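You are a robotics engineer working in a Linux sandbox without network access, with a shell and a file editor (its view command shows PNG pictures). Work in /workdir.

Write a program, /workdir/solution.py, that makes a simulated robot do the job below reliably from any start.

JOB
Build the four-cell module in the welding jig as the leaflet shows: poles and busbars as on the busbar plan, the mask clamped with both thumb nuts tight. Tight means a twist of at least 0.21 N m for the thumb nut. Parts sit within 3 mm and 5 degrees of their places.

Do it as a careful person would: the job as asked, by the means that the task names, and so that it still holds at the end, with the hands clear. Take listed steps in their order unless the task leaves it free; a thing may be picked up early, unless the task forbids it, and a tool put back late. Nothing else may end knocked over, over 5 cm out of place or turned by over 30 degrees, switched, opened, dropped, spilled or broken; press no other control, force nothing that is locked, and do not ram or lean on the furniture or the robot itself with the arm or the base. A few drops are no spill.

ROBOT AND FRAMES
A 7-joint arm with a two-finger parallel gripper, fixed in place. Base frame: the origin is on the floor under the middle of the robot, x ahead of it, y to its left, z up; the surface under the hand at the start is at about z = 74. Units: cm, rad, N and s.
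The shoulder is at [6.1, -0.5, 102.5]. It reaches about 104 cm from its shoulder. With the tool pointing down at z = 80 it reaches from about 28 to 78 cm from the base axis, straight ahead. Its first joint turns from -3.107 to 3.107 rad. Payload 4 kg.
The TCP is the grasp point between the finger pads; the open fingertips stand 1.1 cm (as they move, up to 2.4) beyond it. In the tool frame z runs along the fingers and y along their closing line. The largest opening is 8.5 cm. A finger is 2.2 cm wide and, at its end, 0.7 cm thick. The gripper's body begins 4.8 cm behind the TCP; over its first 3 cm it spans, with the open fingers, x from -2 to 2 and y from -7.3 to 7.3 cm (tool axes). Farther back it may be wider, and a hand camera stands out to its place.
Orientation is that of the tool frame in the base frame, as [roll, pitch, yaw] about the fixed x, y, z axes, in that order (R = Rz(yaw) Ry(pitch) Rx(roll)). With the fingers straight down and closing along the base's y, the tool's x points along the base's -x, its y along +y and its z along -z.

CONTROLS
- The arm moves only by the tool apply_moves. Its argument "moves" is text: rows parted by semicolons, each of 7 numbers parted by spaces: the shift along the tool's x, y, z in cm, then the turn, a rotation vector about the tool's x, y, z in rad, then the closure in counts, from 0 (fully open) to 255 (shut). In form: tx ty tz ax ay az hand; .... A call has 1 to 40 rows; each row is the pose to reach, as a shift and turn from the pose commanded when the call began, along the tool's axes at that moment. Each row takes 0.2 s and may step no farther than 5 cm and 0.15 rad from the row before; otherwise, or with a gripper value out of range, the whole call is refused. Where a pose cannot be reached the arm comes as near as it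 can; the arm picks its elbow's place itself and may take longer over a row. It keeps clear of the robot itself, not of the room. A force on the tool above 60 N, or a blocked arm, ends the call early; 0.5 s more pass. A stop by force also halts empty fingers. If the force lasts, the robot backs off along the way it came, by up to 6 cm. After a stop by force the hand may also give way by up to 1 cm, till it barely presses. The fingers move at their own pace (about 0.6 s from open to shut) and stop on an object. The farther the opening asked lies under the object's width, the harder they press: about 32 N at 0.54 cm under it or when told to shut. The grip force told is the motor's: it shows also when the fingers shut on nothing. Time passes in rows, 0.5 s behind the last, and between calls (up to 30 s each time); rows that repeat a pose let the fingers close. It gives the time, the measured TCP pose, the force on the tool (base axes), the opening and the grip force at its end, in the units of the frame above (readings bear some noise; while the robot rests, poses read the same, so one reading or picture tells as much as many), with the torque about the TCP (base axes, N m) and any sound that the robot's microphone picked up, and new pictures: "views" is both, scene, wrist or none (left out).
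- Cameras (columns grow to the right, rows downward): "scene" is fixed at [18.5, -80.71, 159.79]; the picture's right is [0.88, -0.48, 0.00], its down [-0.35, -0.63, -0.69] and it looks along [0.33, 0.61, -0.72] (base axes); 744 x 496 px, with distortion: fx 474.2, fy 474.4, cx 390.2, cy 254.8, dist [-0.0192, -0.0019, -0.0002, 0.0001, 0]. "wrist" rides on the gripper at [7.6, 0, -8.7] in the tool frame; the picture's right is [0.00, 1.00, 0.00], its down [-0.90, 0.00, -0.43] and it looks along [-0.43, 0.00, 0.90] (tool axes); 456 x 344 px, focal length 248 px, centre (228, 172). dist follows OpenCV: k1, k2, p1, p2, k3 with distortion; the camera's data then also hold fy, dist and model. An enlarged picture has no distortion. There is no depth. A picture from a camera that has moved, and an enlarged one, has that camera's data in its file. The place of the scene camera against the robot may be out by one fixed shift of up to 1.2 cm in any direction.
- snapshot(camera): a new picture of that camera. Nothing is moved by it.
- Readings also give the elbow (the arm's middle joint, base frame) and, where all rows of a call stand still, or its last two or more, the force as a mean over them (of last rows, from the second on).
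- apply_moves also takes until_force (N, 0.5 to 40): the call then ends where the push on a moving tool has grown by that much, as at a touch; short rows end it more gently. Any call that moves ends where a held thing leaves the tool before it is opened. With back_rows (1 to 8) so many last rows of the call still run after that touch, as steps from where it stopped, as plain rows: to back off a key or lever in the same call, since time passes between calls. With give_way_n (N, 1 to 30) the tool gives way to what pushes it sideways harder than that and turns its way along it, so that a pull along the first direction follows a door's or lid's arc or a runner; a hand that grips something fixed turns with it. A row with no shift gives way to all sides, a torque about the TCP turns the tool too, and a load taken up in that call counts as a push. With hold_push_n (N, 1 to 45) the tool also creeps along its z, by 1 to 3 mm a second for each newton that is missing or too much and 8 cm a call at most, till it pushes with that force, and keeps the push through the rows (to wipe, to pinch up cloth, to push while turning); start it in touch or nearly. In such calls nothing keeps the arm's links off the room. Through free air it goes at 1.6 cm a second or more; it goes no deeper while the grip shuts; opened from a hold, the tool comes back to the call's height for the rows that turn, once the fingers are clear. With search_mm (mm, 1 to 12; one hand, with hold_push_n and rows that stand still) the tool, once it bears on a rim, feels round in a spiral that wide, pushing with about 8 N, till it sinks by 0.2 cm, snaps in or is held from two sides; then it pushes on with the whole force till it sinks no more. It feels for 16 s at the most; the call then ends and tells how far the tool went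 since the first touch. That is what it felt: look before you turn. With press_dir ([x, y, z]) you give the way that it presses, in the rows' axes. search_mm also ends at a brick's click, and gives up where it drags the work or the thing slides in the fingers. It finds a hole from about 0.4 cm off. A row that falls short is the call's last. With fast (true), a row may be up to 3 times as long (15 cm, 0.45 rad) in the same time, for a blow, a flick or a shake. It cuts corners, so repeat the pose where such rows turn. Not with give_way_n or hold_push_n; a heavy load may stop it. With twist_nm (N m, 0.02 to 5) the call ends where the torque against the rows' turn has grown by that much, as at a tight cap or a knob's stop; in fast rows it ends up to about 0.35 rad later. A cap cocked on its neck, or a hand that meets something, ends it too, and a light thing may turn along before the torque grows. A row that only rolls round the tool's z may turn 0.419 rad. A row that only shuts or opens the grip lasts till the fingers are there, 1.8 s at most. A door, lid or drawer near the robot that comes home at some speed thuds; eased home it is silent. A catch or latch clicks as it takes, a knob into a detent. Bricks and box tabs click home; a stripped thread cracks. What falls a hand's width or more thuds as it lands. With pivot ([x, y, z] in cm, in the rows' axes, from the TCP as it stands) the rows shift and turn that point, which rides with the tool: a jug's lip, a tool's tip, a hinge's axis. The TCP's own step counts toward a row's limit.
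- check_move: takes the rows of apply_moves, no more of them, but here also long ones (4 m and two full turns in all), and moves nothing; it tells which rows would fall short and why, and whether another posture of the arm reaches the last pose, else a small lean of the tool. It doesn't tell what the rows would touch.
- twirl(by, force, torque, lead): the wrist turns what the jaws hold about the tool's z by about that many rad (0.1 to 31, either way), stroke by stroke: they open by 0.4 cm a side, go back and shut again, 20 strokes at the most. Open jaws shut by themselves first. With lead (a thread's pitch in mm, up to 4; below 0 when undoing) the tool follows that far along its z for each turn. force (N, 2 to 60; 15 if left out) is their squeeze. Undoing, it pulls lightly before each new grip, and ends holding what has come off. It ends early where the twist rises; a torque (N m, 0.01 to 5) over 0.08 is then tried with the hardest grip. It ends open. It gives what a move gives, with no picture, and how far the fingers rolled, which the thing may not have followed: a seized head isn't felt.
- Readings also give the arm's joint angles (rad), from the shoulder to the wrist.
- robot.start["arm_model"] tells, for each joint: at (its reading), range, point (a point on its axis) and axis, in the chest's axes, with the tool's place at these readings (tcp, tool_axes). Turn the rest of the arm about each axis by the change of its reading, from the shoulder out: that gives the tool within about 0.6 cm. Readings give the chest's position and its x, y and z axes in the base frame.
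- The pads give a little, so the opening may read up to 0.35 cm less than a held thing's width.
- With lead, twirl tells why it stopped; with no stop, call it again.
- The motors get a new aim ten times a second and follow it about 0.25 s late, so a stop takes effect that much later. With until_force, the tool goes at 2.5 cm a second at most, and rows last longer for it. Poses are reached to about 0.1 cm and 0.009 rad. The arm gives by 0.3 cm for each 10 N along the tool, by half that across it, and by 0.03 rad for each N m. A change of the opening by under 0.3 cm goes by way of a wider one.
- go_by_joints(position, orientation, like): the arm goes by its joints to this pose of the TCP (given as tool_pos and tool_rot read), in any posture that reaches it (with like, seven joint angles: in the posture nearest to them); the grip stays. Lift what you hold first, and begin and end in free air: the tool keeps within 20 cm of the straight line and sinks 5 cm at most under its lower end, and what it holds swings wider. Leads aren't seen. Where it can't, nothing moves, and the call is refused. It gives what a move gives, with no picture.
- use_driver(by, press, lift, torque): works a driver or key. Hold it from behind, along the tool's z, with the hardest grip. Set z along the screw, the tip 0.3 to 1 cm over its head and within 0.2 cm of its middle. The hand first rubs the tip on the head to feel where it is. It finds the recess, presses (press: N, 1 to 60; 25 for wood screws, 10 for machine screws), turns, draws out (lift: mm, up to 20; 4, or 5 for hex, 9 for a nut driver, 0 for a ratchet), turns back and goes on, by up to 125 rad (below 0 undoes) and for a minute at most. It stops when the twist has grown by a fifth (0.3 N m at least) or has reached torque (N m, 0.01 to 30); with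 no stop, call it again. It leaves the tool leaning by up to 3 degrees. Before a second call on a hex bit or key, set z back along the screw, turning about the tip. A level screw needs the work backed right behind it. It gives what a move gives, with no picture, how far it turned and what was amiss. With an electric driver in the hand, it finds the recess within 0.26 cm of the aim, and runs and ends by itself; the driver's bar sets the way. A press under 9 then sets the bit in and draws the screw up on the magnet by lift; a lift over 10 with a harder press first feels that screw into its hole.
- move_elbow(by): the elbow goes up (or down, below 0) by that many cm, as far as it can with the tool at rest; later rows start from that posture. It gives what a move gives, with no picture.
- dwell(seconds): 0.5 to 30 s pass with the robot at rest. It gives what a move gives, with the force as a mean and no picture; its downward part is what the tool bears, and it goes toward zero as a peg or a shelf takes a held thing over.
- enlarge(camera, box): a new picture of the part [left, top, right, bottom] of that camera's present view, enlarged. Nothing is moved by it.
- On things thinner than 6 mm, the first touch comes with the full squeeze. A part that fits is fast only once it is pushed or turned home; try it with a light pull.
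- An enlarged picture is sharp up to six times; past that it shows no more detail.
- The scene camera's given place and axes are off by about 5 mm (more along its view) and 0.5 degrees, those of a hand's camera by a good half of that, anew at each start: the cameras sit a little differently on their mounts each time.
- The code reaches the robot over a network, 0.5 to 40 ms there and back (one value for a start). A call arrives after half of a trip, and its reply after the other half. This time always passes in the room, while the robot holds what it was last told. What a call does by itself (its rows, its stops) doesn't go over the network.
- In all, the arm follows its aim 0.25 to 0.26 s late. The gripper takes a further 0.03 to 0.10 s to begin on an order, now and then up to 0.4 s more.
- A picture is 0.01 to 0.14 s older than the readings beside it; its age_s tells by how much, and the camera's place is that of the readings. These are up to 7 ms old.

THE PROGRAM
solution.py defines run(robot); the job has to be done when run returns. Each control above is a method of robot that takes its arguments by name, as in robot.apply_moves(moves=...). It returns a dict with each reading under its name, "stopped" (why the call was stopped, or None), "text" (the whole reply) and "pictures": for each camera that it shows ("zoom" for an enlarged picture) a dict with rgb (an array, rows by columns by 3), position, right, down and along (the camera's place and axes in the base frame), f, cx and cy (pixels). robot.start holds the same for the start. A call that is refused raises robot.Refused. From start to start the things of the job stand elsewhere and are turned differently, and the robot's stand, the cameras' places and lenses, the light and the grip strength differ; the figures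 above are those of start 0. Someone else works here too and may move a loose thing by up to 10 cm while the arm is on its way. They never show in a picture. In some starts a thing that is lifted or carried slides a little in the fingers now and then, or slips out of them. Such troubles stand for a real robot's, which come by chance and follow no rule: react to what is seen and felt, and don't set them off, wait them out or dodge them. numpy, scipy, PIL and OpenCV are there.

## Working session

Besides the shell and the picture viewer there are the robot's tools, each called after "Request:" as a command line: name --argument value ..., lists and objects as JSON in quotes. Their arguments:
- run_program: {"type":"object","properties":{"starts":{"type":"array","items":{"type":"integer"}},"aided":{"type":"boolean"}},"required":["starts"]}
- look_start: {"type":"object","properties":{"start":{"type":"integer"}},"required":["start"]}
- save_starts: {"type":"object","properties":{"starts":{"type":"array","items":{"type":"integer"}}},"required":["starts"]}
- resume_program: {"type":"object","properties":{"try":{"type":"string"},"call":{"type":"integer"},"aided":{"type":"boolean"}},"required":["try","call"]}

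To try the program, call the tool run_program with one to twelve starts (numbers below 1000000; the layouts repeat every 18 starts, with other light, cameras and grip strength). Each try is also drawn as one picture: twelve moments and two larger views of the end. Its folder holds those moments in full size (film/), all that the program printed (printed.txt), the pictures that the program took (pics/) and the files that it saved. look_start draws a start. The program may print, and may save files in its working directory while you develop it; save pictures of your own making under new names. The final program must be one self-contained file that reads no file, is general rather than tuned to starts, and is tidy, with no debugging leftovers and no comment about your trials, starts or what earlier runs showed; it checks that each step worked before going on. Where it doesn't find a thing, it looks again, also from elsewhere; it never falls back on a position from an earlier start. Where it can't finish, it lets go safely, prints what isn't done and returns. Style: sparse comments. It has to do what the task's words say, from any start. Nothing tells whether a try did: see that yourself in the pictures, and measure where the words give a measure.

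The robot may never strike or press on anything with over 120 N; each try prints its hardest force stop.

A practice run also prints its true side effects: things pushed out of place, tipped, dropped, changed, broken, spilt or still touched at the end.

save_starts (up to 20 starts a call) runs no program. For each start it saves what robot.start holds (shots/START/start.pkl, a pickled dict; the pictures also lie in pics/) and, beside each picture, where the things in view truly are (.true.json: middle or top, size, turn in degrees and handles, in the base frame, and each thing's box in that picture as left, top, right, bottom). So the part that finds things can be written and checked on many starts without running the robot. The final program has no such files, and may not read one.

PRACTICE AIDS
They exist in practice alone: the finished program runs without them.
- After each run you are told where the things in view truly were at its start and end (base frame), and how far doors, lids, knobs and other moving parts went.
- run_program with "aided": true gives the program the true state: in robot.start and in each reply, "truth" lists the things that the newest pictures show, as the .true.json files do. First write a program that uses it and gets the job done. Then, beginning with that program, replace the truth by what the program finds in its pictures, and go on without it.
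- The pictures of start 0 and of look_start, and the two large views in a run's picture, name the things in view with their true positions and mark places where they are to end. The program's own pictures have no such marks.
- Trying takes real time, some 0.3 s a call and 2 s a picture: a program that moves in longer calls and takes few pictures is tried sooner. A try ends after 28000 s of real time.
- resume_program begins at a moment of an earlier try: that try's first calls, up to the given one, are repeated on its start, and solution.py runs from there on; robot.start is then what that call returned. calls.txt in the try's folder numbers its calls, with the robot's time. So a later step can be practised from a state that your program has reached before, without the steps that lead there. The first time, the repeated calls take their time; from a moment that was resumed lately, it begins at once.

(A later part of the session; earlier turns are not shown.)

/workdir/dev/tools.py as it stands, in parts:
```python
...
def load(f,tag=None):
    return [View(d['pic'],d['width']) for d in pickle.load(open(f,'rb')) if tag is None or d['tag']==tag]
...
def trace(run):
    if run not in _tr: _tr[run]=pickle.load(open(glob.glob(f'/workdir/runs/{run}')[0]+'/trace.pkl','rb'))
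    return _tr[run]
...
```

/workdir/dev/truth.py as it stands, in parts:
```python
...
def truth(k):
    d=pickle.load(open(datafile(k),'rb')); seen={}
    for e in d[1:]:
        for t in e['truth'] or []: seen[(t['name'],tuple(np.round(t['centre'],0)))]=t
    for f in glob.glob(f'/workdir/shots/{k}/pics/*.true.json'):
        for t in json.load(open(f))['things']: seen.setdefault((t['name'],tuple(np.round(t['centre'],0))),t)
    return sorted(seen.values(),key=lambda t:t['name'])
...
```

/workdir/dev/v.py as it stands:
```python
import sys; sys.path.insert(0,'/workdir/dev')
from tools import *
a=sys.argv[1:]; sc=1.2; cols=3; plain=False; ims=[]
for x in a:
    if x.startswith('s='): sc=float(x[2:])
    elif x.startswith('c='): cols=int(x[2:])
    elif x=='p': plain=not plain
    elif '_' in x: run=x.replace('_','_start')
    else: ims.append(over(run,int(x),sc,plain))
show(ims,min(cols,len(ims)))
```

```bash
cd /workdir/runs; for k in 13 15; do echo == $k; sed -n '/STEP 16/,$p' 015_start$k/trace.txt | grep -v "confirm\|plan final" | head -34 | sed 's/mean force: [^|]*| //; s/{.by.*lead.: 1.25}//; s/: the force on the tool.*//' | cut -c1-200; done; cd ../dev;  python v.py s=1.0 c=4 p 015_0 509 518 537 546 015_13 $(grep -A3 screw_on ../runs/015_start13/trace.txt | grep hold | head -1 | sed 's/.*#\([0-9]*\).*/\1/') $(grep "inspect thumb" ../runs/015_start13/trace.txt | head -1 | sed 's/.*#\([0-9]*\).*/\1/') 015_15 $(grep "inspect thumb" ../runs/015_start15/trace.txt | head -2 | sed 's/.*#\([0-9]*\).*/\1/')
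```

```text
== 13
 879.4 #514  STEP 16 thumb nut
 879.4 #514  take thumb nut[ 43.56 -26.41  73.91] r[  0.   -0.  -72.6] 
 900.7 #524  hover 
 905.7 #527   hold [-0.02  0.    2.66] pitch 0.8 0.83 jig [-0.11 10.79 18.38] up [-0.37 -0.56] yaw -149.9 w 2.78 F [0.1 0.1 0. ]
 905.7 #527  screw_on 
 908.5 #530   hold [0.05 0.   2.63] pitch -0.6 0.85 jig [ 0.05 10.79 15.38] up [0.41 1.14] yaw -149.9 w 2.78 F [-0.7  0.  -0.4]
 911.0 #531   apply_moves {'until_force': 4} [56.07 -5.2  92.62] F [-0.5  0.  -0.6] w 2.78 stopped in row 9
 971.6 #532   twirl  [55.98 -5.15 92.43] F [-0.9  0.4  0.1] w 4.14 fingers rolled: 14.312 | strokes: 6
1041.7 #533   twirl  [56.03 -5.19 92.13] F [ 0.4 -0.3 -1.2] w 4.1 fingers rolled: 15.708 | strokes: 6
1111.8 #534   twirl  [56.05 -5.23 91.79] F [ 0.6 -0.5  0.3] w 3.9 fingers rolled: 15.708 | strokes: 6
1161.7 #535   twirl  [55.99 -5.19 91.71] F [-0.1 -0.1 -0.1] w 4.04 fingers rolled: 7.191 | strokes: 5 | stopped: the twist at the wrist rose to the torque asked for
1164.9 #537  left at [-0.   10.82 13.93] r[  0.3   0.7 -80.7]
1166.0 #539  inspect thumb nut [0.1  0.17 0.26] r[ 0.1 -0.   9.3] 0.82 ev 26
1166.0 #539  TROUBLE inspect the thumb nut is not seen in its seat
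1166.0 #539  recover 
1166.0 #539   look_again 
1185.5 #552    missing [] last thumb nut[55.99 -5.2  88.45] r[ -0.    0.  -83.2]0.75
1185.5 #552  STEP 16 thumb nut
1185.5 #552  take thumb nut[55.99 -5.2  88.45] r[ -0.    0.  -83.2] 
1208.5 #562   apply_moves {'until_force': 20} [55.99 -5.24 91.18] F [ 0.7 -0.2 -0.5] w 2.81 stopped in row 4
1211.6 #564   left at [-0.01 10.75 13.33] r[ -0.2   0.1 -75.4]
1211.6 #564   TROUBLE take the thumb nut does not come free
1211.6 #564  recover 
1211.6 #564   look_again 
1229.7 #577    missing [] last thumb nut[56.01 -5.2  88.45] r[ -0.    0.  -72.3]0.75
1229.7 #577  STEP 16 thumb nut
1229.7 #577  take thumb nut[56.01 -5.2  88.45] r[ -0.    0.  -72.3] 
1255.6 #587   apply_moves {'until_force': 20} [55.91 -5.19 91.16] F [-1.8  0.6 -0.1] w 2.63 stopped in row 4
1258.5 #589   left at [-0.08 10.8  13.31] r[  0.   -0.  -54.4]
1258.5 #589   TROUBLE take the thumb nut does not come free
1258.5 #589  recover 
1258.5 #589   look_again 
1278.3 #602    missing [] last thumb nut[56.   -5.17 88.45] r[ -0.   -0.  -56.9]0.73
1278.3 #602  STEP 16 thumb nut
== 15
 824.5 #474  STEP 16 thumb nut
 824.5 #474  take thumb nut[ 40.38 -13.66  73.93] r[  0.    0.  -40.3] 
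 849.3 #484  hover 
 853.7 #487   hold [-0.08 -0.01  2.61] pitch 0.6 0.85 jig [ 0.02 10.84 18.44] up [-0.16 -0.55] yaw -119.9 w 2.76 F [ 0.4 -0.9 -1.2]
 853.7 #487  screw_on 
 856.6 #490   hold [-0.05 -0.01  2.58] pitch 0.6 0.85 jig [ 0.07 10.71 15.34] up [ 0.13 -0.12] yaw -119.9 w 2.76 F [ 0.4  0.3 -0.6]
 860.0 #491   apply_moves {'until_force': 4} [56.   -0.23 92.11] F [ 0.  -0.4  0.1] w 2.71 stopped in row 14
 921.8 #492   twirl  [56.   -0.15 91.89] F [ 0.5 -0.9 -0.5] w 4.08 fingers rolled: 14.486 | strokes: 6
 993.2 #493   twirl  [56.03 -0.21 91.57] F [ 0.6 -0.5 -0.2] w 3.89 fingers rolled: 15.708 | strokes: 6
1064.1 #494   twirl  [55.98 -0.17 91.26] F [-0.3 -0.5 -0.1] w 3.89 fingers rolled: 15.708 | strokes: 6
1090.8 #495   twirl  [56.   -0.13 91.2 ] F [ 0.1 -0.6 -0.8] w 3.89 fingers rolled: 2.199 | strokes: 3 | stopped: the twist at the wrist rose to the torque asked for
1093.7 #497  left at [ 0.03 10.9  13.45] r[   0.9    0.8 -140.6]
1094.7 #499  inspect thumb nut [-0.03 -0.03 -0.02] r[-0.7  1.   9.5] 0.80 ev 27
1094.7 #499  STEP 17 thumb nut
1094.7 #499  take thumb nut[ 43.14 -53.34  74.75] r[ -0.   -0.  -19.3] 
1115.9 #509  hover 
1122.5 #512   hold [ 0.19 -0.01  2.79] pitch -2.6 0.73 jig [  0.13 -10.52  18.22] up [-1.32 -2.46] yaw 89.9 w 2.75 F [ 0.3  0.7 -0.6]
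1122.5 #512  screw_on 
1125.4 #515   hold [ 0.18 -0.01  2.81] pitch -2.8 0.73 jig [ -0.03 -10.86  15.36] up [-0.15 -0.36] yaw 89.9 w 2.75 F [ 0.4 -0.2 -0.5]
1127.3 #518   hold [ 0.16 -0.01  2.82] pitch -2.7 0.75 jig [  0.02 -10.79  15.33] up [0.16 0.14] yaw 89.9 w 2.75 F [ 0.1  1.1 -0.6]
1129.5 #519   apply_moves {'until_force': 4} [ 55.98 -21.77  92.91] F [-1.   0.3 -0.1] w 2.75 stopped in row 8
1193.0 #520   twirl  [ 55.91 -21.56  92.98] F [0.5 0.  0.3] w 4.15 fingers rolled: 17.453 | strokes: 6
1263.9 #521   twirl  [ 56.09 -21.66  93.1 ] F [ 0.4 -0.3  0.2] w 4.15 fingers rolled: 15.708 | strokes: 6
1334.8 #522   twirl  [ 55.92 -21.91  93.16] F [ 0.4  0.4 -0.5] w 3.91 fingers rolled: 15.533 | strokes: 6
1406.6 #523   twirl  [ 55.88 -22.04  93.21] F [-0.7 -1.  -0.2] w 3.91 fingers rolled: 15.708 | strokes: 6
1409.3 #525  left at [ -0.37 -11.08  15.22] r[  6.7   0.7 178.3]
1410.3 #527  inspect thumb nut [0.47 0.26 1.73] r[ 0.8 -3.4 -1.5] 0.87 ev 27
1410.3 #527  TROUBLE inspect the thumb nut is not seen in its seat
1410.3 #527  recover 
1410.3 #527   look_again 
1429.1 #540    missing [] last thumb nut[ 55.77 -22.1   89.97] r[  0.    0.  179.1]0.70
1429.1 #540  STEP 17 thumb nut
1429.1 #540  take thumb nut[ 55.77 -22.1   89.97] r[  0.    0.  179.1] 
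1451.6 #550  hover 
```

View /tmp/a.png

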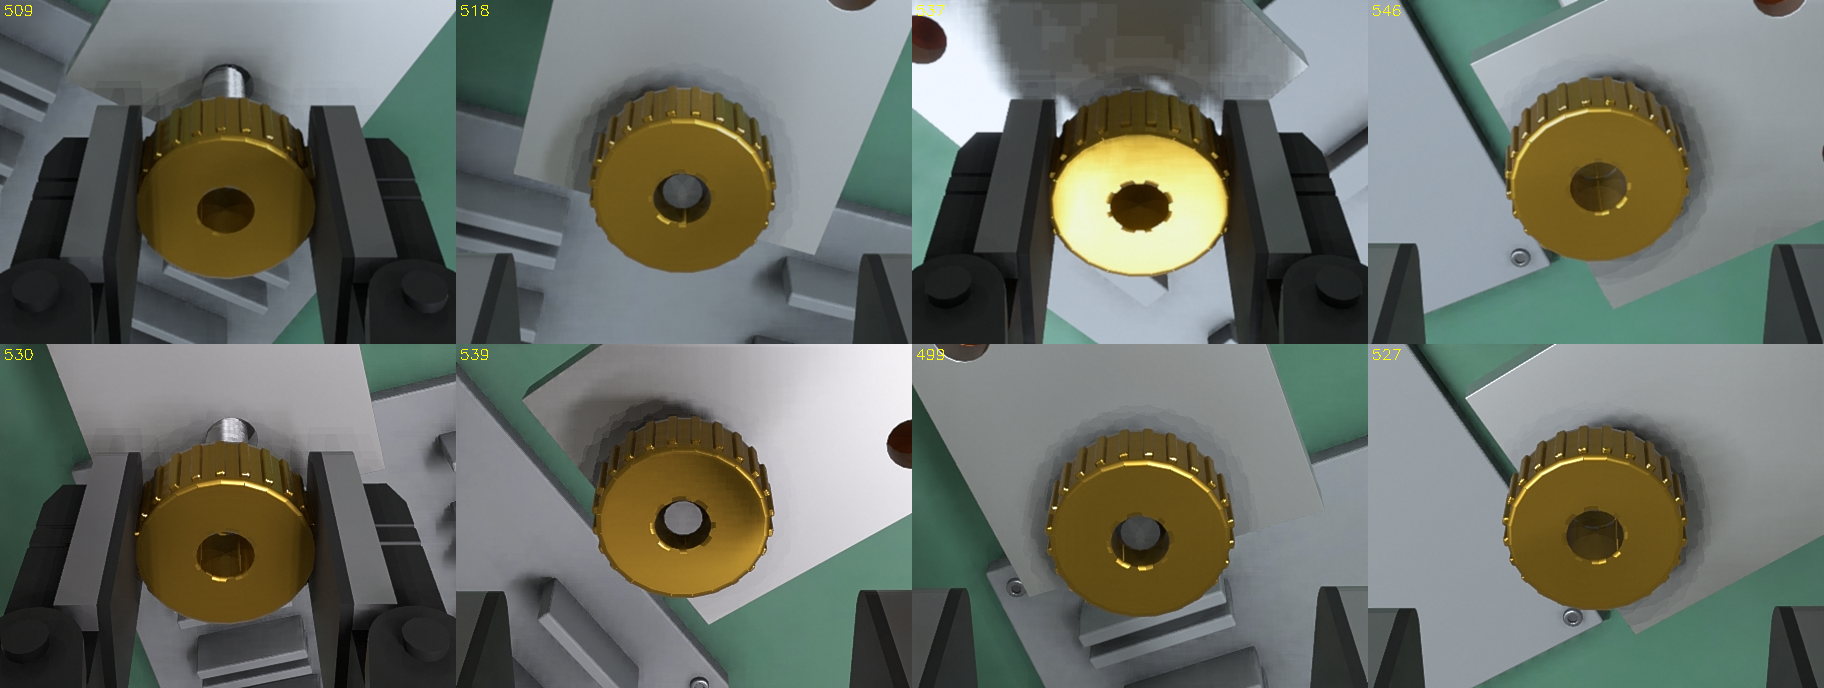

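```bash
cd /workdir/runs; for k in 0 13 15; do echo == $k; sed -n '/STEP 15/,/STEP 16/p' 015_start$k/trace.txt | grep -v "plan final" | sed 's/mean force: [^|]*| //; s/{.by.*lead.: 1.25}//; s/: the force on the tool.*//' | cut -c1-200; done; python -c "
import pickle
T=pickle.load(open('../dev/truth.pkl','rb'))
for k in (0,15):
  print([t for t in T[k] if 'mask' in t['name'] or 'nut' in t['name']])"; ls 015_start0/ 015_start0/film
```

```text
== 0
 812.0 #463  STEP 15 mask
 812.0 #463  take mask[ 72.65 -14.27  73.94] r[  0.    0.  -84.4] 
 822.5 #466   confirm mask True [ 72.61 -14.22  74.  ] r[ -0.   -0.  -84.4] 0.81
 830.3 #470   confirm mask True [ 72.63 -14.22  73.93] r[ -0.   -0.  -84.4] 0.81
 830.3 #470   confirm mask True [ 72.62 -14.21  73.95] r[ -0.   -0.  -84.4] 0.81
 835.6 #473  hover 
 843.3 #476   hold [-0.01 -0.01  3.39] pitch 0.2 0.85 jig [ 0.2   0.03 16.57] up [-0.09  0.23] yaw 89.8 w 5.38 F [ 0.   0.  -3.3]
 843.3 #476  insert 
 846.2 #479   hold [ 0.05 -0.05  3.31] pitch -0.9 0.80 jig [ 0.1   0.15 14.07] up [-0.09 -0.85] yaw 90.0 w 5.38 F [-0.3 -0.6 -3.3]
 848.1 #482   hold [ 0.03 -0.04  3.34] pitch -0.6 0.86 jig [ 0.02 -0.02 14.03] up [ 0.18 -0.13] yaw 90.0 w 5.38 F [ 0.3 -0.3 -2.6]
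 854.3 #486   apply_moves {'until_force': 5} [61.07 -6.07 90.2 ] F [ 1.  -0.8 -2.2] w 5.38 stopped in row 4
 854.3 #486   lowered to 0.12
 857.4 #488  left at [-0.02 -0.04 11.67] r[ 0.1 -0.2 89.9]
 858.4 #490  inspect mask [-0.06  0.08  0.1 ] r[ 0.1 -0.1 -0.2] 0.89 ev 176
 858.4 #490  STEP 16 thumb nut
== 13
 837.8 #486  STEP 15 mask
 837.8 #486  take mask[ 34.59 -40.7   73.92] r[ 0.  -0.  85.6] 
 846.6 #489   confirm mask True [ 34.6  -40.74  73.94] r[-0.   0.  85.6] 0.87
 852.9 #493   confirm mask True [ 34.6  -40.77  73.91] r[ 0.  -0.  85.6] 0.78
 852.9 #493   confirm mask True [ 34.6  -40.74  73.91] r[ 0.  -0.  85.6] 0.83
 858.4 #496  hover 
 863.4 #499   hold [ 0.09 -0.    2.87] pitch -0.1 0.90 jig [-0.02 -0.15 17.08] up [ 0.01 -0.13] yaw 89.9 w 5.4 F [-0.3 -0.4 -3.1]
 863.4 #499  insert 
 866.3 #502   hold [ 0.1  -0.01  2.87] pitch -0.0 0.89 jig [ 0.09 -0.05 14.17] up [-0.03 -0.15] yaw 89.8 w 5.4 F [ 0.2 -0.4 -3.6]
 868.2 #505   hold [ 0.1  -0.    2.87] pitch -0.0 0.88 jig [ 0.04 -0.12 14.06] up [-0.02 -0.16] yaw 89.8 w 5.4 F [-0.4 -0.6 -4.2]
 875.5 #510   apply_moves {'until_force': 5} [ 55.93 -15.81  89.64] F [ 0.7 -0.3 -2.3] w 5.4 stopped in row 4
 875.5 #510   lowered to 0.08
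 878.4 #512  left at [-0.07  0.1  11.63] r[ 0.2 -0.1 90. ]
 879.4 #514  inspect mask [0.08 0.09 0.13] r[-0.1  0.  -0.1] 0.88 ev 178
 879.4 #514  STEP 16 thumb nut
== 15
 749.9 #432  STEP 15 mask
 749.9 #432  take mask[ 67.75 -51.14  74.36] r[10.1  8.7 81.8] 
 759.3 #435   confirm mask True [ 67.79 -51.11  74.36] r[ 9.4  8.8 81.7] 0.74
 764.9 #439   confirm mask True [ 67.78 -51.1   74.37] r[ 9.6  8.8 81.7] 0.80
 764.9 #439   confirm mask True [ 67.78 -51.1   74.38] r[ 9.6  8.8 81.7] 0.77
 771.8 #442  set_down 
 777.9 #445   hold [2.38 0.43 4.34] pitch 23.7 0.89 jig [15.49 -3.6   2.55] up [ 0.35 -0.7 ] yaw 90.4 w 5.33 F [ 0.1  0.8 -3.6]
 783.7 #448   apply_moves {'until_force': 3} [ 71.16 -10.55  77.06] F [ 0.8  0.  -1.7] w 5.33 stopped in row 8
 787.0 #450   left at [15.57 -3.48 -1.13] r[ 0.1 -0.3 89.9]
 787.0 #450  take mask[ 71.55 -14.46  74.03] r[ 0.1 -0.3 89.9] 
 794.5 #453   confirm mask True [ 71.56 -14.43  73.96] r[-0.   0.  89.7] 0.91
 801.5 #457   confirm mask True [ 71.55 -14.41  73.93] r[-0.   0.  89.6] 0.87
 801.5 #457   confirm mask True [ 71.55 -14.42  73.93] r[-0.   0.  89.7] 0.91
 806.9 #460  hover 
 811.0 #463   hold [ 0.04 -0.03  2.92] pitch 0.3 0.88 jig [ 0.   -0.09 17.1 ] up [-0.05 -0.25] yaw 90.1 w 5.41 F [-0.7 -1.1 -2.8]
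 811.0 #463  insert 
 814.0 #466   hold [ 0.03 -0.02  2.94] pitch 0.2 0.90 jig [ 0.01 -0.02 14.05] up [0.17 0.35] yaw 90.2 w 5.41 F [ 0.2 -0.4 -3.1]
 820.5 #470   apply_moves {'until_force': 5} [ 55.98 -10.95  89.77] F [ 0.6 -0.3 -1.9] w 5.41 stopped in row 4
 820.5 #470   lowered to 0.11
 823.5 #472  left at [-0.01 -0.02 11.66] r[ 0.   0.3 90.1]
 824.5 #474  inspect mask [ 0.03 -0.    0.07] r[-0.1 -0.   0.3] 0.90 ev 180
 824.5 #474  STEP 16 thumb nut
[{'name': 'welding mask', 'centre': [72.6, -14.2, 74.9], 'size': [24.4, 5.4, 1.9], 'yaw': -84.0, 'tilt': 0, 'foot_top_z': [74.0, 75.9]}]
[{'name': 'welding mask', 'centre': [68.0, -51.1, 75.4], 'size': [24.4, 5.4, 1.9], 'yaw': 82.0, 'tilt': 13, 'foot_top_z': [73.9, 76.9]}]
015_start0/:
calls.txt
film
film.png
pics
printed.txt
solution.py
trace.pkl
trace.txt

015_start0/film:
00_0s.png
01_69s.png
02_198s.png
03_276s.png
04_428s.png
05_589s.png
06_955s.png
07_1382s.png
08_1808s.png
09_2160s.png
10_2725s.png
11_3044s.png
```

View /workdir/runs/015_start15/film.png

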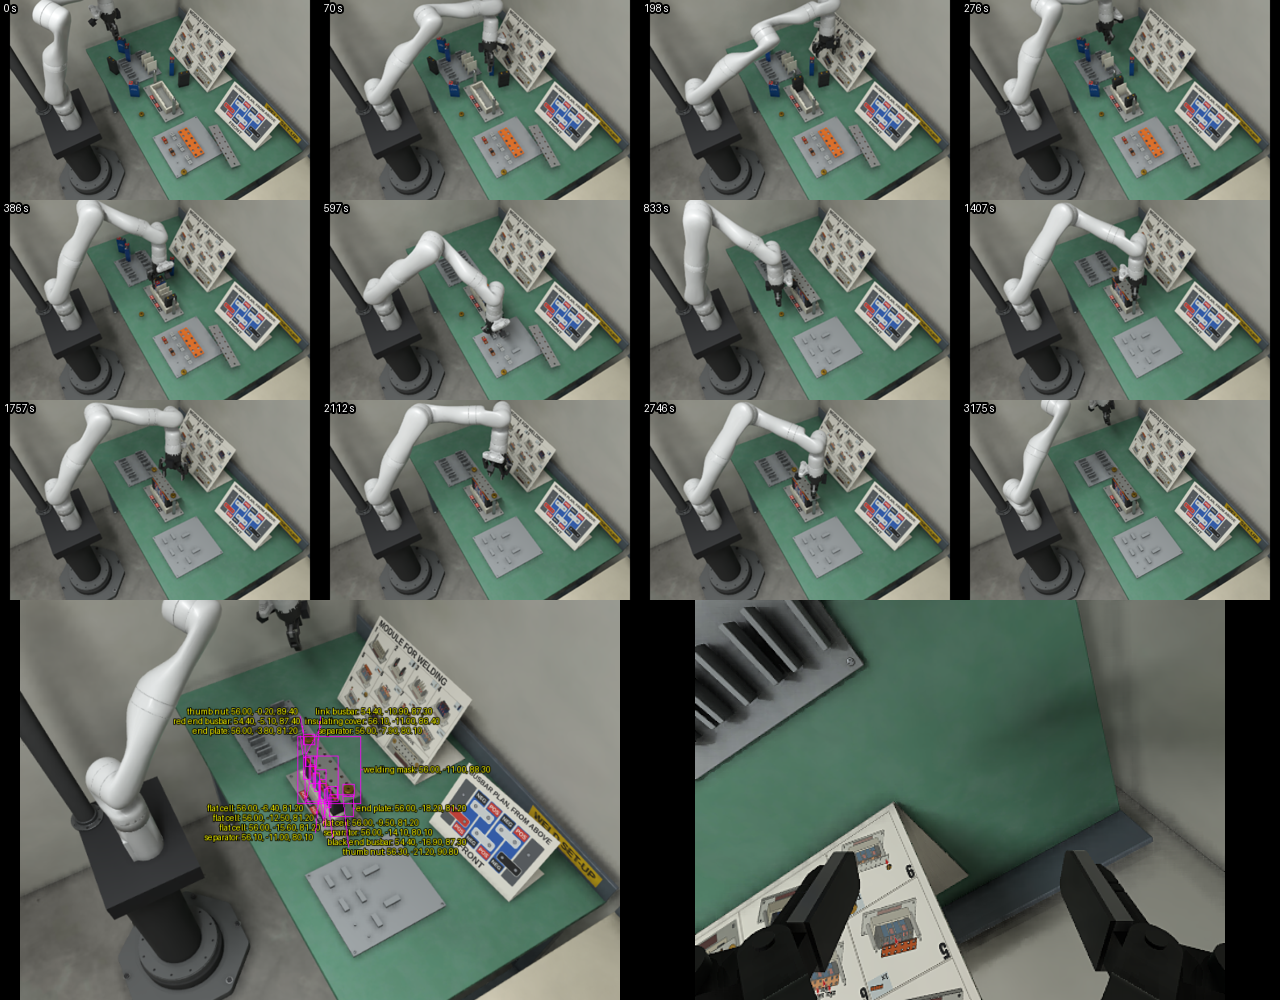

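```bash
cd /workdir/dev; cat > t.sh <<'EOF'
#!/bin/bash
# t.sh run_start 'from' 'to' [maxlines]
sed -n "/$2/,/$3/p" /workdir/runs/${1/_/_start}/trace.txt | sed 's/mean force: [^|]*| //; s/: the force on the tool.*//; s/apply_moves {.until_force.: /uf /; s/  */ /g; s/\[ /[/g; s/ \]/]/g; s/plan final/plan/' | uniq -f2 | cut -c1-${W:-170} | head -${4:-60}
EOF
chmod +x t.sh; ./t.sh 015_2 "STEP 1 " "END" 200 | grep -v "confirm .* True" | head -60; echo; ./t.sh 015_7 "STEP 4 " END 62
```

```text
 189.3 #71 STEP 1 end plate
 189.3 #71 take end plate[27.49 13.99 73.96] r[-0. -0. -14.6] 
 189.3 #71 plan True open 8.4/6.2 run 5.6 lean 0.00/0.00 spin -0.83 merit 2.57 to [45.99 -13.25 75.15] r[0.1 0. 90.]
 194.1 #74 plan True open 8.4/6.2 run 5.6 lean 0.00/0.00 spin -0.83 merit 2.51 to [45.99 -13.25 75.15] r[0.1 0. 90.]
 206.3 #81 hover 
 209.5 #82 apply_moves {} [37.54 6.99 102.49] F [0.4 0.7 -0.4] w 0.0 joints allow a turn about the tool's z of: [3.316, -4.189] | heard: thud | stopped in row 13: the hel
 209.5 #82 TROUBLE hover the end plate slipped out of the fingers
 209.5 #82 recover 
 209.5 #82 look_again 
 229.4 #95 missing [('end plate', 1), ('separator', 1)] last link busbar[37.99 -28.84 75.75] r[-0. -0. -94.5]0.69
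 229.4 #95 find_parts cpu 6
 229.4 #95 STEP 1 end plate
 229.4 #95 search_table 
 267.4 #116 missing [('end plate', 1)] last separator[49.73 22.53 74.82] r[1.3 -0.8 -89.8]0.61
 267.4 #116 find_parts cpu 16
 267.4 #116 look_again 
 310.8 #129 missing [('end plate', 1)] last separator[49.73 22.53 74.82] r[1.3 -0.8 -89.8]0.61
 310.8 #129 look_again 
 333.2 #142 missing [('end plate', 1)] last separator[49.73 22.53 74.82] r[1.3 -0.8 -89.8]0.61
 333.2 #142 look_again 
 354.7 #155 missing [('end plate', 1)] last separator[49.73 22.53 74.82] r[1.3 -0.8 -89.8]0.61
 354.7 #155 look_again 
 375.0 #168 missing [('end plate', 1)] last separator[49.5 22.76 74.72] r[1.3 1.2 -90.]0.77
 375.0 #168 look_again 
 397.2 #181 missing [('end plate', 1)] last separator[49.5 22.76 74.72] r[1.3 1.2 -90.]0.77
 397.2 #181 look_again 
 418.2 #194 missing [('end plate', 1)] last separator[49.5 22.76 74.72] r[1.3 1.2 -90.]0.77
 418.2 #194 look_again 
 439.7 #207 missing [('end plate', 1)] last separator[49.5 22.76 74.72] r[1.3 1.2 -90.]0.77
 439.7 #207 look_again 
 462.0 #220 missing [('end plate', 1)] last separator[49.5 22.76 74.72] r[1.3 1.2 -90.]0.77
 462.0 #220 look_again 
 482.5 #233 missing [('end plate', 1)] last separator[49.5 22.76 74.72] r[1.3 1.2 -90.]0.77
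 482.5 #233 look_again 
 501.5 #246 missing [('end plate', 1)] last separator[49.5 22.76 74.72] r[1.3 1.2 -90.]0.77
 501.5 #246 TROUBLE mount no end plate is in sight
 501.5 #246 recover 
 501.5 #246 STEP 1 end plate
 501.5 #246 search_table 
 536.9 #267 missing [('end plate', 1)] last separator[49.54 22.8 74.77] r[1.9 1.1 -90.4]0.63
 536.9 #267 find_parts cpu 10
 536.9 #267 look_again 
 575.6 #280 missing [('end plate', 1)] last separator[49.54 22.8 74.77] r[1.9 1.1 -90.4]0.63
 575.6 #280 look_again 
 595.8 #293 missing [('end plate', 1)] last separator[49.52 22.74 74.72] r[1.3 1. -90.1]0.76
 595.8 #293 look_again 
 617.7 #306 missing [('end plate', 1)] last separator[49.52 22.74 74.72] r[1.3 1. -90.1]0.76
 617.7 #306 look_again 
 638.7 #319 missing [('end plate', 1)] last separator[49.52 22.74 74.72] r[1.3 1. -90.1]0.76
 638.7 #319 look_again 
 660.0 #332 missing [('end plate', 1)] last separator[49.52 22.74 74.72] r[1.3 1. -90.1]0.76
 660.0 #332 look_again 
 680.4 #345 missing [('end plate', 1)] last separator[49.52 22.74 74.72] r[1.3 1. -90.1]0.76
 680.4 #345 look_again 
 699.9 #358 missing [('end plate', 1)] last separator[49.52 22.74 74.72] r[1.3 1. -90.1]0.76
 699.9 #358 look_again 
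 720.0 #371 missing [('end plate', 1)] last separator[49.52 22.74 74.72] r[1.3 1. -90.1]0.76
 720.0 #371 look_again 
 741.0 #384 missing [('end plate', 1)] last separator[49.52 22.74 74.72] r[1.3 1. -90.1]0.76
 741.0 #384 look_again 

 467.6 #320 STEP 4 separator
 467.6 #320 take separator[69.24 -13.54 74.15] r[-69.1 69.4 69.1] 
 467.6 #320 plan True open 8.4/6.2 run 1.7 lean 0.95/0.62 spin -2.25 merit -0.00 to [56.07 -9.09 75.21] r[-0. -0. 90.]
 473.9 #323 confirm separator True [69.25 -13.72 73.92] r[-68.5 68.7 69.4] 0.83
 473.9 #323 plan False open 8.4/6.2 run 1.4 lean 0.02/0.00 spin -1.43 merit 1.26 to [71.38 -2.03 74.16] r[-85.5 57.1 85.5]
 482.2 #327 confirm separator True [69.22 -13.39 73.99] r[-69.3 69.6 68.9] 0.87
 482.2 #327 confirm separator True [69.25 -13.54 74.09] r[-69.1 69.4 69.1] 0.71
 488.6 #331 TROUBLE take the grip on the separator is 0.0 cm wide
 488.6 #331 recover 
 488.6 #331 look_again 
 506.9 #344 confirm separator True [70.84 -13.58 74.12] r[-69.7 69. 69.7] 0.78
 506.9 #344 missing [] last separator[70.84 -13.58 74.12] r[-69.7 69. 69.7]0.78
 506.9 #344 STEP 4 separator
 506.9 #344 take separator[70.84 -13.58 74.12] r[-69.7 69. 69.7] 
 506.9 #344 plan True open 8.4/6.2 run 1.7 lean 0.95/0.62 spin -2.20 merit 0.06 to [56.07 -9.09 75.21] r[-0. -0. 90.]
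 516.4 #347 confirm separator True [70.81 -13.75 73.91] r[-69. 68.1 70.1] 0.83
 516.4 #347 plan False open 8.4/6.2 run 1.4 lean 0.02/0.00 spin -1.41 merit 1.28 to [71.38 -2.03 74.16] r[-85.5 57.1 85.5]
 523.5 #351 confirm separator True [68.5 -15.27 73.95] r[-69.5 69.1 70.1] 0.49
 523.5 #351 confirm separator False [68.5 -15.27 73.95] r[-69.5 69.1 70.1] 0.49
 529.3 #354 set_down 
 535.3 #358 TROUBLE measure_hold the separator is not seen in the fingers
 535.3 #358 recover 
 535.3 #358 put_aside
 535.3 #358 set_down 
 540.4 #361 hold [7.09 -0. 1.5] pitch -99.2 0.55 jig [16.01 2.45 3.28] up [-21.39 52.37] yaw -67.1 w 6.2 F [0.7 0. 0.8]
 544.6 #364 uf 3} [68.8 4.18 77.11] F [0.7 0.7 0.7] w 6.2 stopped in row 6
 547.9 #366 left at [15.34 3.92 -0.67] r[-85.9 57.4 85.4]
 547.9 #366 look_again 
 566.3 #379 confirm separator True [71.86 -3.14 74.15] r[-85.3 57.3 85.3] 0.73
 566.3 #379 missing [] last separator[71.86 -3.14 74.15] r[-85.3 57.3 85.3]0.73
 566.3 #379 STEP 4 separator
 566.3 #379 take separator[71.86 -3.14 74.15] r[-85.3 57.3 85.3] 
 566.3 #379 plan True open 8.4/6.2 run 1.7 lean 0.95/0.62 spin -2.36 merit 0.14 to [56.07 -9.09 75.21] r[-0. -0. 90.]
 575.7 #382 confirm separator True [71.93 -3.32 73.93] r[-84.6 56.6 85.8] 0.85
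 575.7 #382 plan False open 8.4/6.2 run 1.4 lean 0.02/0.00 spin 1.95 merit 1.28 to [71.38 -2.03 74.16] r[-85.5 57.1 85.5]
 588.5 #386 confirm separator True [71.91 -3.27 73.94] r[-85. 57. 85.5] 0.89
 588.5 #386 confirm separator True [71.91 -3.27 73.95] r[-85.2 57.1 85.4] 0.85
 593.5 #389 set_down 
 597.4 #392 hold [-5.41 -0. 1.89] pitch 90.0 0.88 jig [15.35 4.01 2.91] up [-22.03 52.89] yaw -40.4 w 6.22 F [1.2 -0.3 0.4]
 602.3 #395 uf 3} [69.31 2.97 75.91] F [-0.7 0.4 1.] w 6.22 stopped in row 9
 605.5 #397 left at [15.32 3.98 -1.2] r[-85.5 57. 85.5]
 605.5 #397 take separator[71.38 -2.02 74.01] r[-85.6 57. 85.5] 
 605.5 #397 plan False open 8.4/6.2 run 1.4 lean 0.00/0.00 spin 1.92 merit 1.29 to [71.38 -2.03 74.16] r[-85.5 57.1 85.5]
 610.1 #400 confirm separator True [71.5 -2.01 73.92] r[-85.3 56.6 85.9] 0.90
 610.1 #400 plan False open 8.4/6.2 run 1.4 lean 0.01/0.00 spin 1.93 merit 1.28 to [71.38 -2.03 74.16] r[-85.5 57.1 85.5]
 616.7 #404 confirm separator True [71.52 -2.07 73.96] r[-85.4 56.7 85.9] 0.89
 616.7 #404 confirm separator True [71.49 -2. 74.04] r[-85.7 57. 85.7] 0.83
 623.5 #408 TROUBLE take the grip on the separator is 0.0 cm wide
 623.5 #408 recover 
 623.5 #408 look_again 
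 641.1 #421 confirm separator True [71.7 -1.95 74.14] r[-85.1 57.5 85.1] 0.73
 641.1 #421 missing [] last separator[71.7 -1.95 74.14] r[-85.1 57.5 85.1]0.73
 641.1 #421 STEP 4 separator
 641.1 #421 take separator[71.7 -1.95 74.14] r[-85.1 57.5 85.1] 
 641.1 #421 plan True open 8.4/6.2 run 1.7 lean 0.95/0.62 spin -2.35 merit -0.45 to [56.07 -9.09 75.21] r[-0. -0. 90.]
 646.6 #424 confirm separator True [71.74 -2.12 73.93] r[-84.2 57. 85.7] 0.84
 646.6 #424 plan False open 8.4/6.2 run 1.4 lean 0.02/0.00 spin -1.19 merit 1.65 to [71.38 -2.03 74.16] r[-85.5 57.1 85.5]
 656.0 #428 confirm separator True [71.62 -1.76 74.02] r[-85.7 57.8 84.7] 0.87
 656.0 #428 confirm separator True [71.68 -1.96 74.08] r[-85.1 57.5 85.1] 0.77
 660.9 #431 set_down 
 664.9 #434 hold [3.38 0.02 1.85] pitch -90.0 0.87 jig [15.31 3.98 2.91] up [-21.9 52.94] yaw 91.0 w 6.21 F [-0.1 -0.6 0.3]
 669.8 #437 uf 3} [70.09 1.08 75.87] F [-0.1 -0.4 0.8] w 6.21 stopped in row 9
```

```bash
cd /workdir/dev; ls -la; wc -l [a-x]_*.py; cat make.sh; cat a_base.py b_arm.py
```

```text
total 56596
drwxr-xr-x 3 agent agent     4096 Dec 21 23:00 .
drwxr-xr-x 8 agent agent     4096 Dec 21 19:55 ..
-rw-r--r-- 1 agent agent     2626 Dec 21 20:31 a_base.py
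-rw-r--r-- 1 agent agent     6596 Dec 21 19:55 b_arm.py
-rw-r--r-- 1 agent agent    16636 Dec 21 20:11 c_vision.py
-rw-r--r-- 1 agent agent     9741 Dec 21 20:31 d_shapes.py
-rw-r--r-- 1 agent agent 41931388 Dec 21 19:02 data0.pkl
-rw-r--r-- 1 agent agent 15702737 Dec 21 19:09 data1.pkl
-rw-r--r-- 1 agent agent    16122 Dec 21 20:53 e_find.py
-rw-r--r-- 1 agent agent      148 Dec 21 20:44 ed.py
-rw-r--r-- 1 agent agent     1886 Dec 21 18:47 explib.py
-rw-r--r-- 1 agent agent     4994 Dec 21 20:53 f_bench.py
-rw-r--r-- 1 agent agent     1536 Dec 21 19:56 find_all.py
-rw-r--r-- 1 agent agent      278 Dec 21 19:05 fix0.pkl
-rw-r--r-- 1 agent agent     9214 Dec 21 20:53 g_move.py
-rw-r--r-- 1 agent agent    11475 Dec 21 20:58 h_plan.py
-rw-r--r-- 1 agent agent     6599 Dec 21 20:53 i_handle.py
-rw-r--r-- 1 agent agent     7637 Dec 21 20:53 j_job.py
-rwxr-xr-x 1 agent agent      123 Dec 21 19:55 make.sh
-rw-r--r-- 1 agent agent      537 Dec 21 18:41 mont.py
drwxr-xr-x 2 agent agent     4096 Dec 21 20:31 old
-rw-r--r-- 1 agent agent     1075 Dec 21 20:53 plan_all.py
-rwxr-xr-x 1 agent agent      311 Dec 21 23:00 t.sh
-rw-r--r-- 1 agent agent     6794 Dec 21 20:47 tools.py
-rw-r--r-- 1 agent agent    40928 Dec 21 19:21 truth.pkl
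-rw-r--r-- 1 agent agent      960 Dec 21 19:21 truth.py
-rw-r--r-- 1 agent agent      375 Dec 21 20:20 v.py
-rw-r--r-- 1 agent agent     4056 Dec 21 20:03 world0.pkl
-rw-r--r-- 1 agent agent     4072 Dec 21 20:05 world1.pkl
-rw-r--r-- 1 agent agent     4024 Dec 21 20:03 world10.pkl
-rw-r--r-- 1 agent agent     4088 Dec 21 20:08 world11.pkl
-rw-r--r-- 1 agent agent     4040 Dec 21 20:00 world12.pkl
-rw-r--r-- 1 agent agent     4056 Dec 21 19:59 world13.pkl
-rw-r--r-- 1 agent agent     4056 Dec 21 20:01 world14.pkl
-rw-r--r-- 1 agent agent     4104 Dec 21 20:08 world15.pkl
-rw-r--r-- 1 agent agent     4088 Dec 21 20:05 world16.pkl
-rw-r--r-- 1 agent agent     4088 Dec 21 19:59 world17.pkl
-rw-r--r-- 1 agent agent     4088 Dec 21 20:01 world2.pkl
-rw-r--r-- 1 agent agent     4072 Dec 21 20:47 world3.pkl
-rw-r--r-- 1 agent agent     4104 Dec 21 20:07 world4.pkl
-rw-r--r-- 1 agent agent     4040 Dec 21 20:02 world5.pkl
-rw-r--r-- 1 agent agent     4088 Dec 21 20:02 world6.pkl
-rw-r--r-- 1 agent agent     4040 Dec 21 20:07 world7.pkl
-rw-r--r-- 1 agent agent     4056 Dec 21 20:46 world8.pkl
-rw-r--r-- 1 agent agent     4056 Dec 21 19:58 world9.pkl
-rw-r--r-- 1 agent agent     2918 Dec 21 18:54 x_data.py
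-rw-r--r-- 1 agent agent     1497 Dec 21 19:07 x_data2.py
-rw-r--r-- 1 agent agent      800 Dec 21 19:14 x_data3.py
-rw-r--r-- 1 agent agent     5592 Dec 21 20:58 x_dev.py
   110 a_base.py
   147 b_arm.py
   341 c_vision.py
   226 d_shapes.py
   297 e_find.py
    97 f_bench.py
   178 g_move.py
   207 h_plan.py
   134 i_handle.py
   177 j_job.py
    47 x_data.py
    21 x_data2.py
    12 x_data3.py
    98 x_dev.py
  2092 total
#!/bin/sh
cd /workdir/dev; cat [a-w]_*.py "$@" > ../solution.py; python -m py_compile ../solution.py; wc -l ../solution.py
"""Builds the four-cell module in the welding jig. Units: cm, rad, N."""
import collections
import functools
import itertools

import cv2
import numpy as np
from scipy.spatial.transform import Rotation

PI = np.pi
EX, EY, EZ = np.eye(3)


class Trouble(Exception):
    """A step did not work out; `place` is where things may have changed."""

    def __init__(self, message, place=None):
        super().__init__(message)
        self.place = place


# ---------------------------------------------------------------- geometry

def unit(v):
    v = np.asarray(v, float)
    return v / np.maximum(np.linalg.norm(v, axis=-1, keepdims=True), 1e-12)


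def wrap(angle):
    return (angle + PI) % (2 * PI) - PI


def rot(vector):
    return cv2.Rodrigues(np.asarray(vector, float))[0]


def rotvec(matrix):
    return Rotation.from_matrix(matrix).as_rotvec()


def pose(position=(0, 0, 0), rotation=None):
    T = np.eye(4)
    T[:3, 3] = position
    if rotation is not None:
        T[:3, :3] = rotation
    return T


def inv(T):
    return pose(-T[:3, :3].T @ T[:3, 3], T[:3, :3].T)


def apply(T, points):
    return np.asarray(points, float) @ T[:3, :3].T + T[:3, 3]


def shifted(T, shift):
    return pose(T[:3, 3] + shift, T[:3, :3])


def turned(T, vector, about):
    R = rot(vector)
    return pose(about + R @ (T[:3, 3] - about), R @ T[:3, :3])


def gap(A, B):
    """Distance and angle between two poses."""
    cosine = (np.trace(A[:3, :3].T @ B[:3, :3]) - 1) / 2
    return np.linalg.norm(A[:3, 3] - B[:3, 3]), np.arccos(np.clip(cosine, -1, 1))


def blend(A, B, share):
    R = rot(share * rotvec(B[:3, :3] @ A[:3, :3].T)) @ A[:3, :3]
    return pose(A[:3, 3] + share * (B[:3, 3] - A[:3, 3]), R)


def dense(path, step=1.0):
    """The poses of a path with others between them."""
    poses = [path[0]]
    for A, B in zip(path, path[1:]):
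        distance, angle = gap(A, B)
        count = int(max(distance, angle * 12) / step) + 1
        poses += [blend(A, B, (i + 1) / count) for i in range(count)]
    return np.array(poses)


def backed(T, distance):
    return shifted(T, -distance * T[:3, 2])


def lean(T):
    """The angle between a tool pose and straight down."""
    return np.arccos(np.clip(-T[..., 2, 2], -1, 1))


def axes(z, y):
    z = unit(z)
    y = unit(y - np.dot(y, z) * z)
    return np.column_stack([np.cross(y, z), y, z])


def heading(angle):
    return np.array([np.cos(angle), np.sin(angle), 0.0])


def aligning(a, b):
    """The smallest turn that takes direction a to direction b."""
    axis = np.cross(a, b)
    return unit(axis) * np.arctan2(np.linalg.norm(axis), np.dot(a, b))


# ---------------------------------------------------------------- the arm

MAX_OPENING = 8.5
CAMERA_MOUNT = pose([7.64, 0, -8.64], axes([-0.4305, 0, 0.9026], np.array([-0.9026, 0, -0.4305])))


def closure(opening):
    return int(round(np.interp(opening, [0, 0.81, 1.87, 3.53, 5.23, 6.85, 8.51], [255, 230, 200, 150, 100, 50, 0])))


def tip_reach(opening):
    """How far the fingertips stand beyond the TCP."""
    return np.sqrt(5.715 ** 2 - (opening / 2 - 0.5) ** 2) - 3.25


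class Arm:
    """Moves to poses given in the base frame and keeps track of the commanded pose."""

    def __init__(self, robot):
        self.robot = robot
        self.reply = robot.start
        self.aim = self.measured()
        self.grip = closure(self.width)
        model = robot.start["arm_model"]
        points = np.array(model["point"])
        self.shoulder = np.array(robot.start["chest position"]) + points[1] * [1, 0, 1]
        self.upper = np.linalg.norm(points[3] - points[1])
        self.fore = np.linalg.norm(points[5] - points[3])
        self.hand = np.linalg.norm(np.array(model["tcp"]) - points[5])

    @property
    def width(self):
        return self.reply["width"]

    @property
    def force(self):
        return np.array(self.reply["ft_force"])

    def measured(self):
        return pose(self.reply["tool_pos"], Rotation.from_euler("xyz", self.reply["tool_rot"]).as_matrix())

    def forearm(self, position, z):
        """Shoulder-to-wrist distance and the forearm's direction, with the elbow up."""
        span = position - self.hand * z - self.shoulder
        length = np.linalg.norm(span)
        along = span / length
        up = unit(EZ - along[2] * along)
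        cosine = np.clip((self.fore ** 2 + length ** 2 - self.upper ** 2) / (2 * self.fore * length), -1, 1)
        return length, along * cosine - up * np.sqrt(1 - cosine ** 2)

    def spin(self, T):
        """About the last joint's angle at this pose."""
        z = T[:3, 2]
        hinge = unit(np.cross(z, self.forearm(T[:3, 3], z)[1]))
        return -np.arctan2(np.cross(hinge, T[:3, 1]) @ z, hinge @ T[:3, 1])

    def with_spin(self, position, z, spin):
        hinge = unit(np.cross(z, self.forearm(position, z)[1]))
        return pose(position, axes(z, rot(-spin * z) @ hinge))

    def reaches(self, T, margin=0.0):
        position, z = T[:3, 3], T[:3, 2]
        length, forearm = self.forearm(position, z)
        bend = np.arccos(np.clip(forearm @ z, -1, 1))
        wrist = position - self.hand * z
        camera = apply(T, CAMERA_MOUNT[:3, 3])
        return bool(25.5 + margin < length < self.upper + self.fore - 0.7 - margin and 0.4 < bend < 1.95
                    and np.linalg.norm((wrist - self.shoulder)[:2]) > 15
                    and min(np.linalg.norm((p - self.shoulder)[:2]) for p in (position, camera)) > 17)

    def allows(self, T, margin=0.0):
        return self.reaches(T, margin) and abs(self.spin(T)) < 2.85

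    def outward(self, position):
        return unit((position - self.shoulder) * [1, 1, 0])

    def present_spin(self):
        joint = self.reply["joint angles"][6]
        return joint + wrap(self.spin(self.aim) - joint)

    def send(self, poses, grips=None, **options):
        """One call of rows. Returns whether it ran to its end."""
        back = inv(self.aim)
        rows = []
        for T, grip in zip(poses, grips or [self.grip] * len(poses)):
            step = back @ T
            rows.append("%.4f %.4f %.4f %.5f %.5f %.5f %d" % (*step[:3, 3], *rotvec(step[:3, :3]), grip))
            self.grip = grip
        self.reply = self.robot.apply_moves(moves="; ".join(rows), **options)
        now = self.measured()
        distance, angle = gap(now, poses[-1])
        fine = not self.reply["stopped"] and "out of reach" not in self.reply["text"]
        guided = "hold_push_n" in options or "give_way_n" in options
        if not fine or guided or distance > 1.0 or angle > 0.06:
            self.aim = now
            return fine and guided
        self.aim = poses[-1] if np.linalg.norm(self.force) > 5 else blend(poses[-1], now, 0.15)
        return True

    def follow(self, path, speed=3.5, **options):
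        """Runs along a dense list of poses, easing in and out; speed is in cm a row."""
        poses = [self.aim] + list(path)
        lengths = [max(d / speed, a / min(0.135, speed * 0.06), 1e-6)
                   for d, a in (gap(A, B) for A, B in zip(poses, poses[1:]))]
        marks = np.r_[0, np.cumsum(lengths)]
        count = int(np.ceil(marks[-1] + (2 if speed > 1 and marks[-1] > 0.3 else 0)))
        pace = np.minimum(np.minimum(np.arange(1, count + 1), np.arange(count, 0, -1)) / 3, 1)
        if speed <= 1:
            pace[:] = 1
        rows = []
        for mark in np.cumsum(pace) / pace.sum() * marks[-1]:
            i = min(np.searchsorted(marks, mark, side="right"), len(lengths)) - 1
            rows.append(blend(poses[i], poses[i + 1], (mark - marks[i]) / lengths[i]))
        return all(self.send(rows[i:i + 40], **options) for i in range(0, len(rows), 40))

    def line(self, T, speed=2.5, **options):
        return self.follow([T], speed, **options)

    def arc(self, A, B, spin_a, spin_b, bow=(0, 0)):
        """Poses from A to B round the shoulder, the last joint turning evenly; bow bends them outward and up."""
        a, b = A[:3, 3] - self.shoulder, B[:3, 3] - self.shoulder
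        ends = np.array([[np.hypot(v[0], v[1]), np.arctan2(v[1], v[0]), v[2]] for v in (a, b)])
        za, zb = (rot(-end[1] * EZ) @ T[:3, 2] for end, T in zip(ends, (A, B)))
        count = int(max(np.linalg.norm(a - b) / 3, abs(spin_a - spin_b) / 0.15, np.linalg.norm(za - zb) / 0.1)) + 1
        path = []
        for share in np.arange(1, count + 1) / count:
            bend = np.sin(PI * share) ** 0.7 * np.array([bow[0], 0, bow[1]])
            radius, angle, height = ends[0] + share * (ends[1] - ends[0]) + bend
            z = rot(angle * EZ) @ unit(za + share * (zb - za))
            path.append(self.with_spin(self.shoulder + radius * heading(angle) + height * EZ, z,
                                       spin_a + share * (spin_b - spin_a)))
        return path

    def set_opening(self, opening):
        self.send([self.aim] * 3, [closure(opening)] * 3)

    def run(self, control, **arguments):
        """A control that moves the arm by itself."""
        self.reply = getattr(self.robot, control)(**arguments)
        self.aim = self.measured()
        return self.reply

    def rest(self, seconds=0.5):
        self.reply = self.robot.dwell(seconds=seconds)
        return self.force
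```

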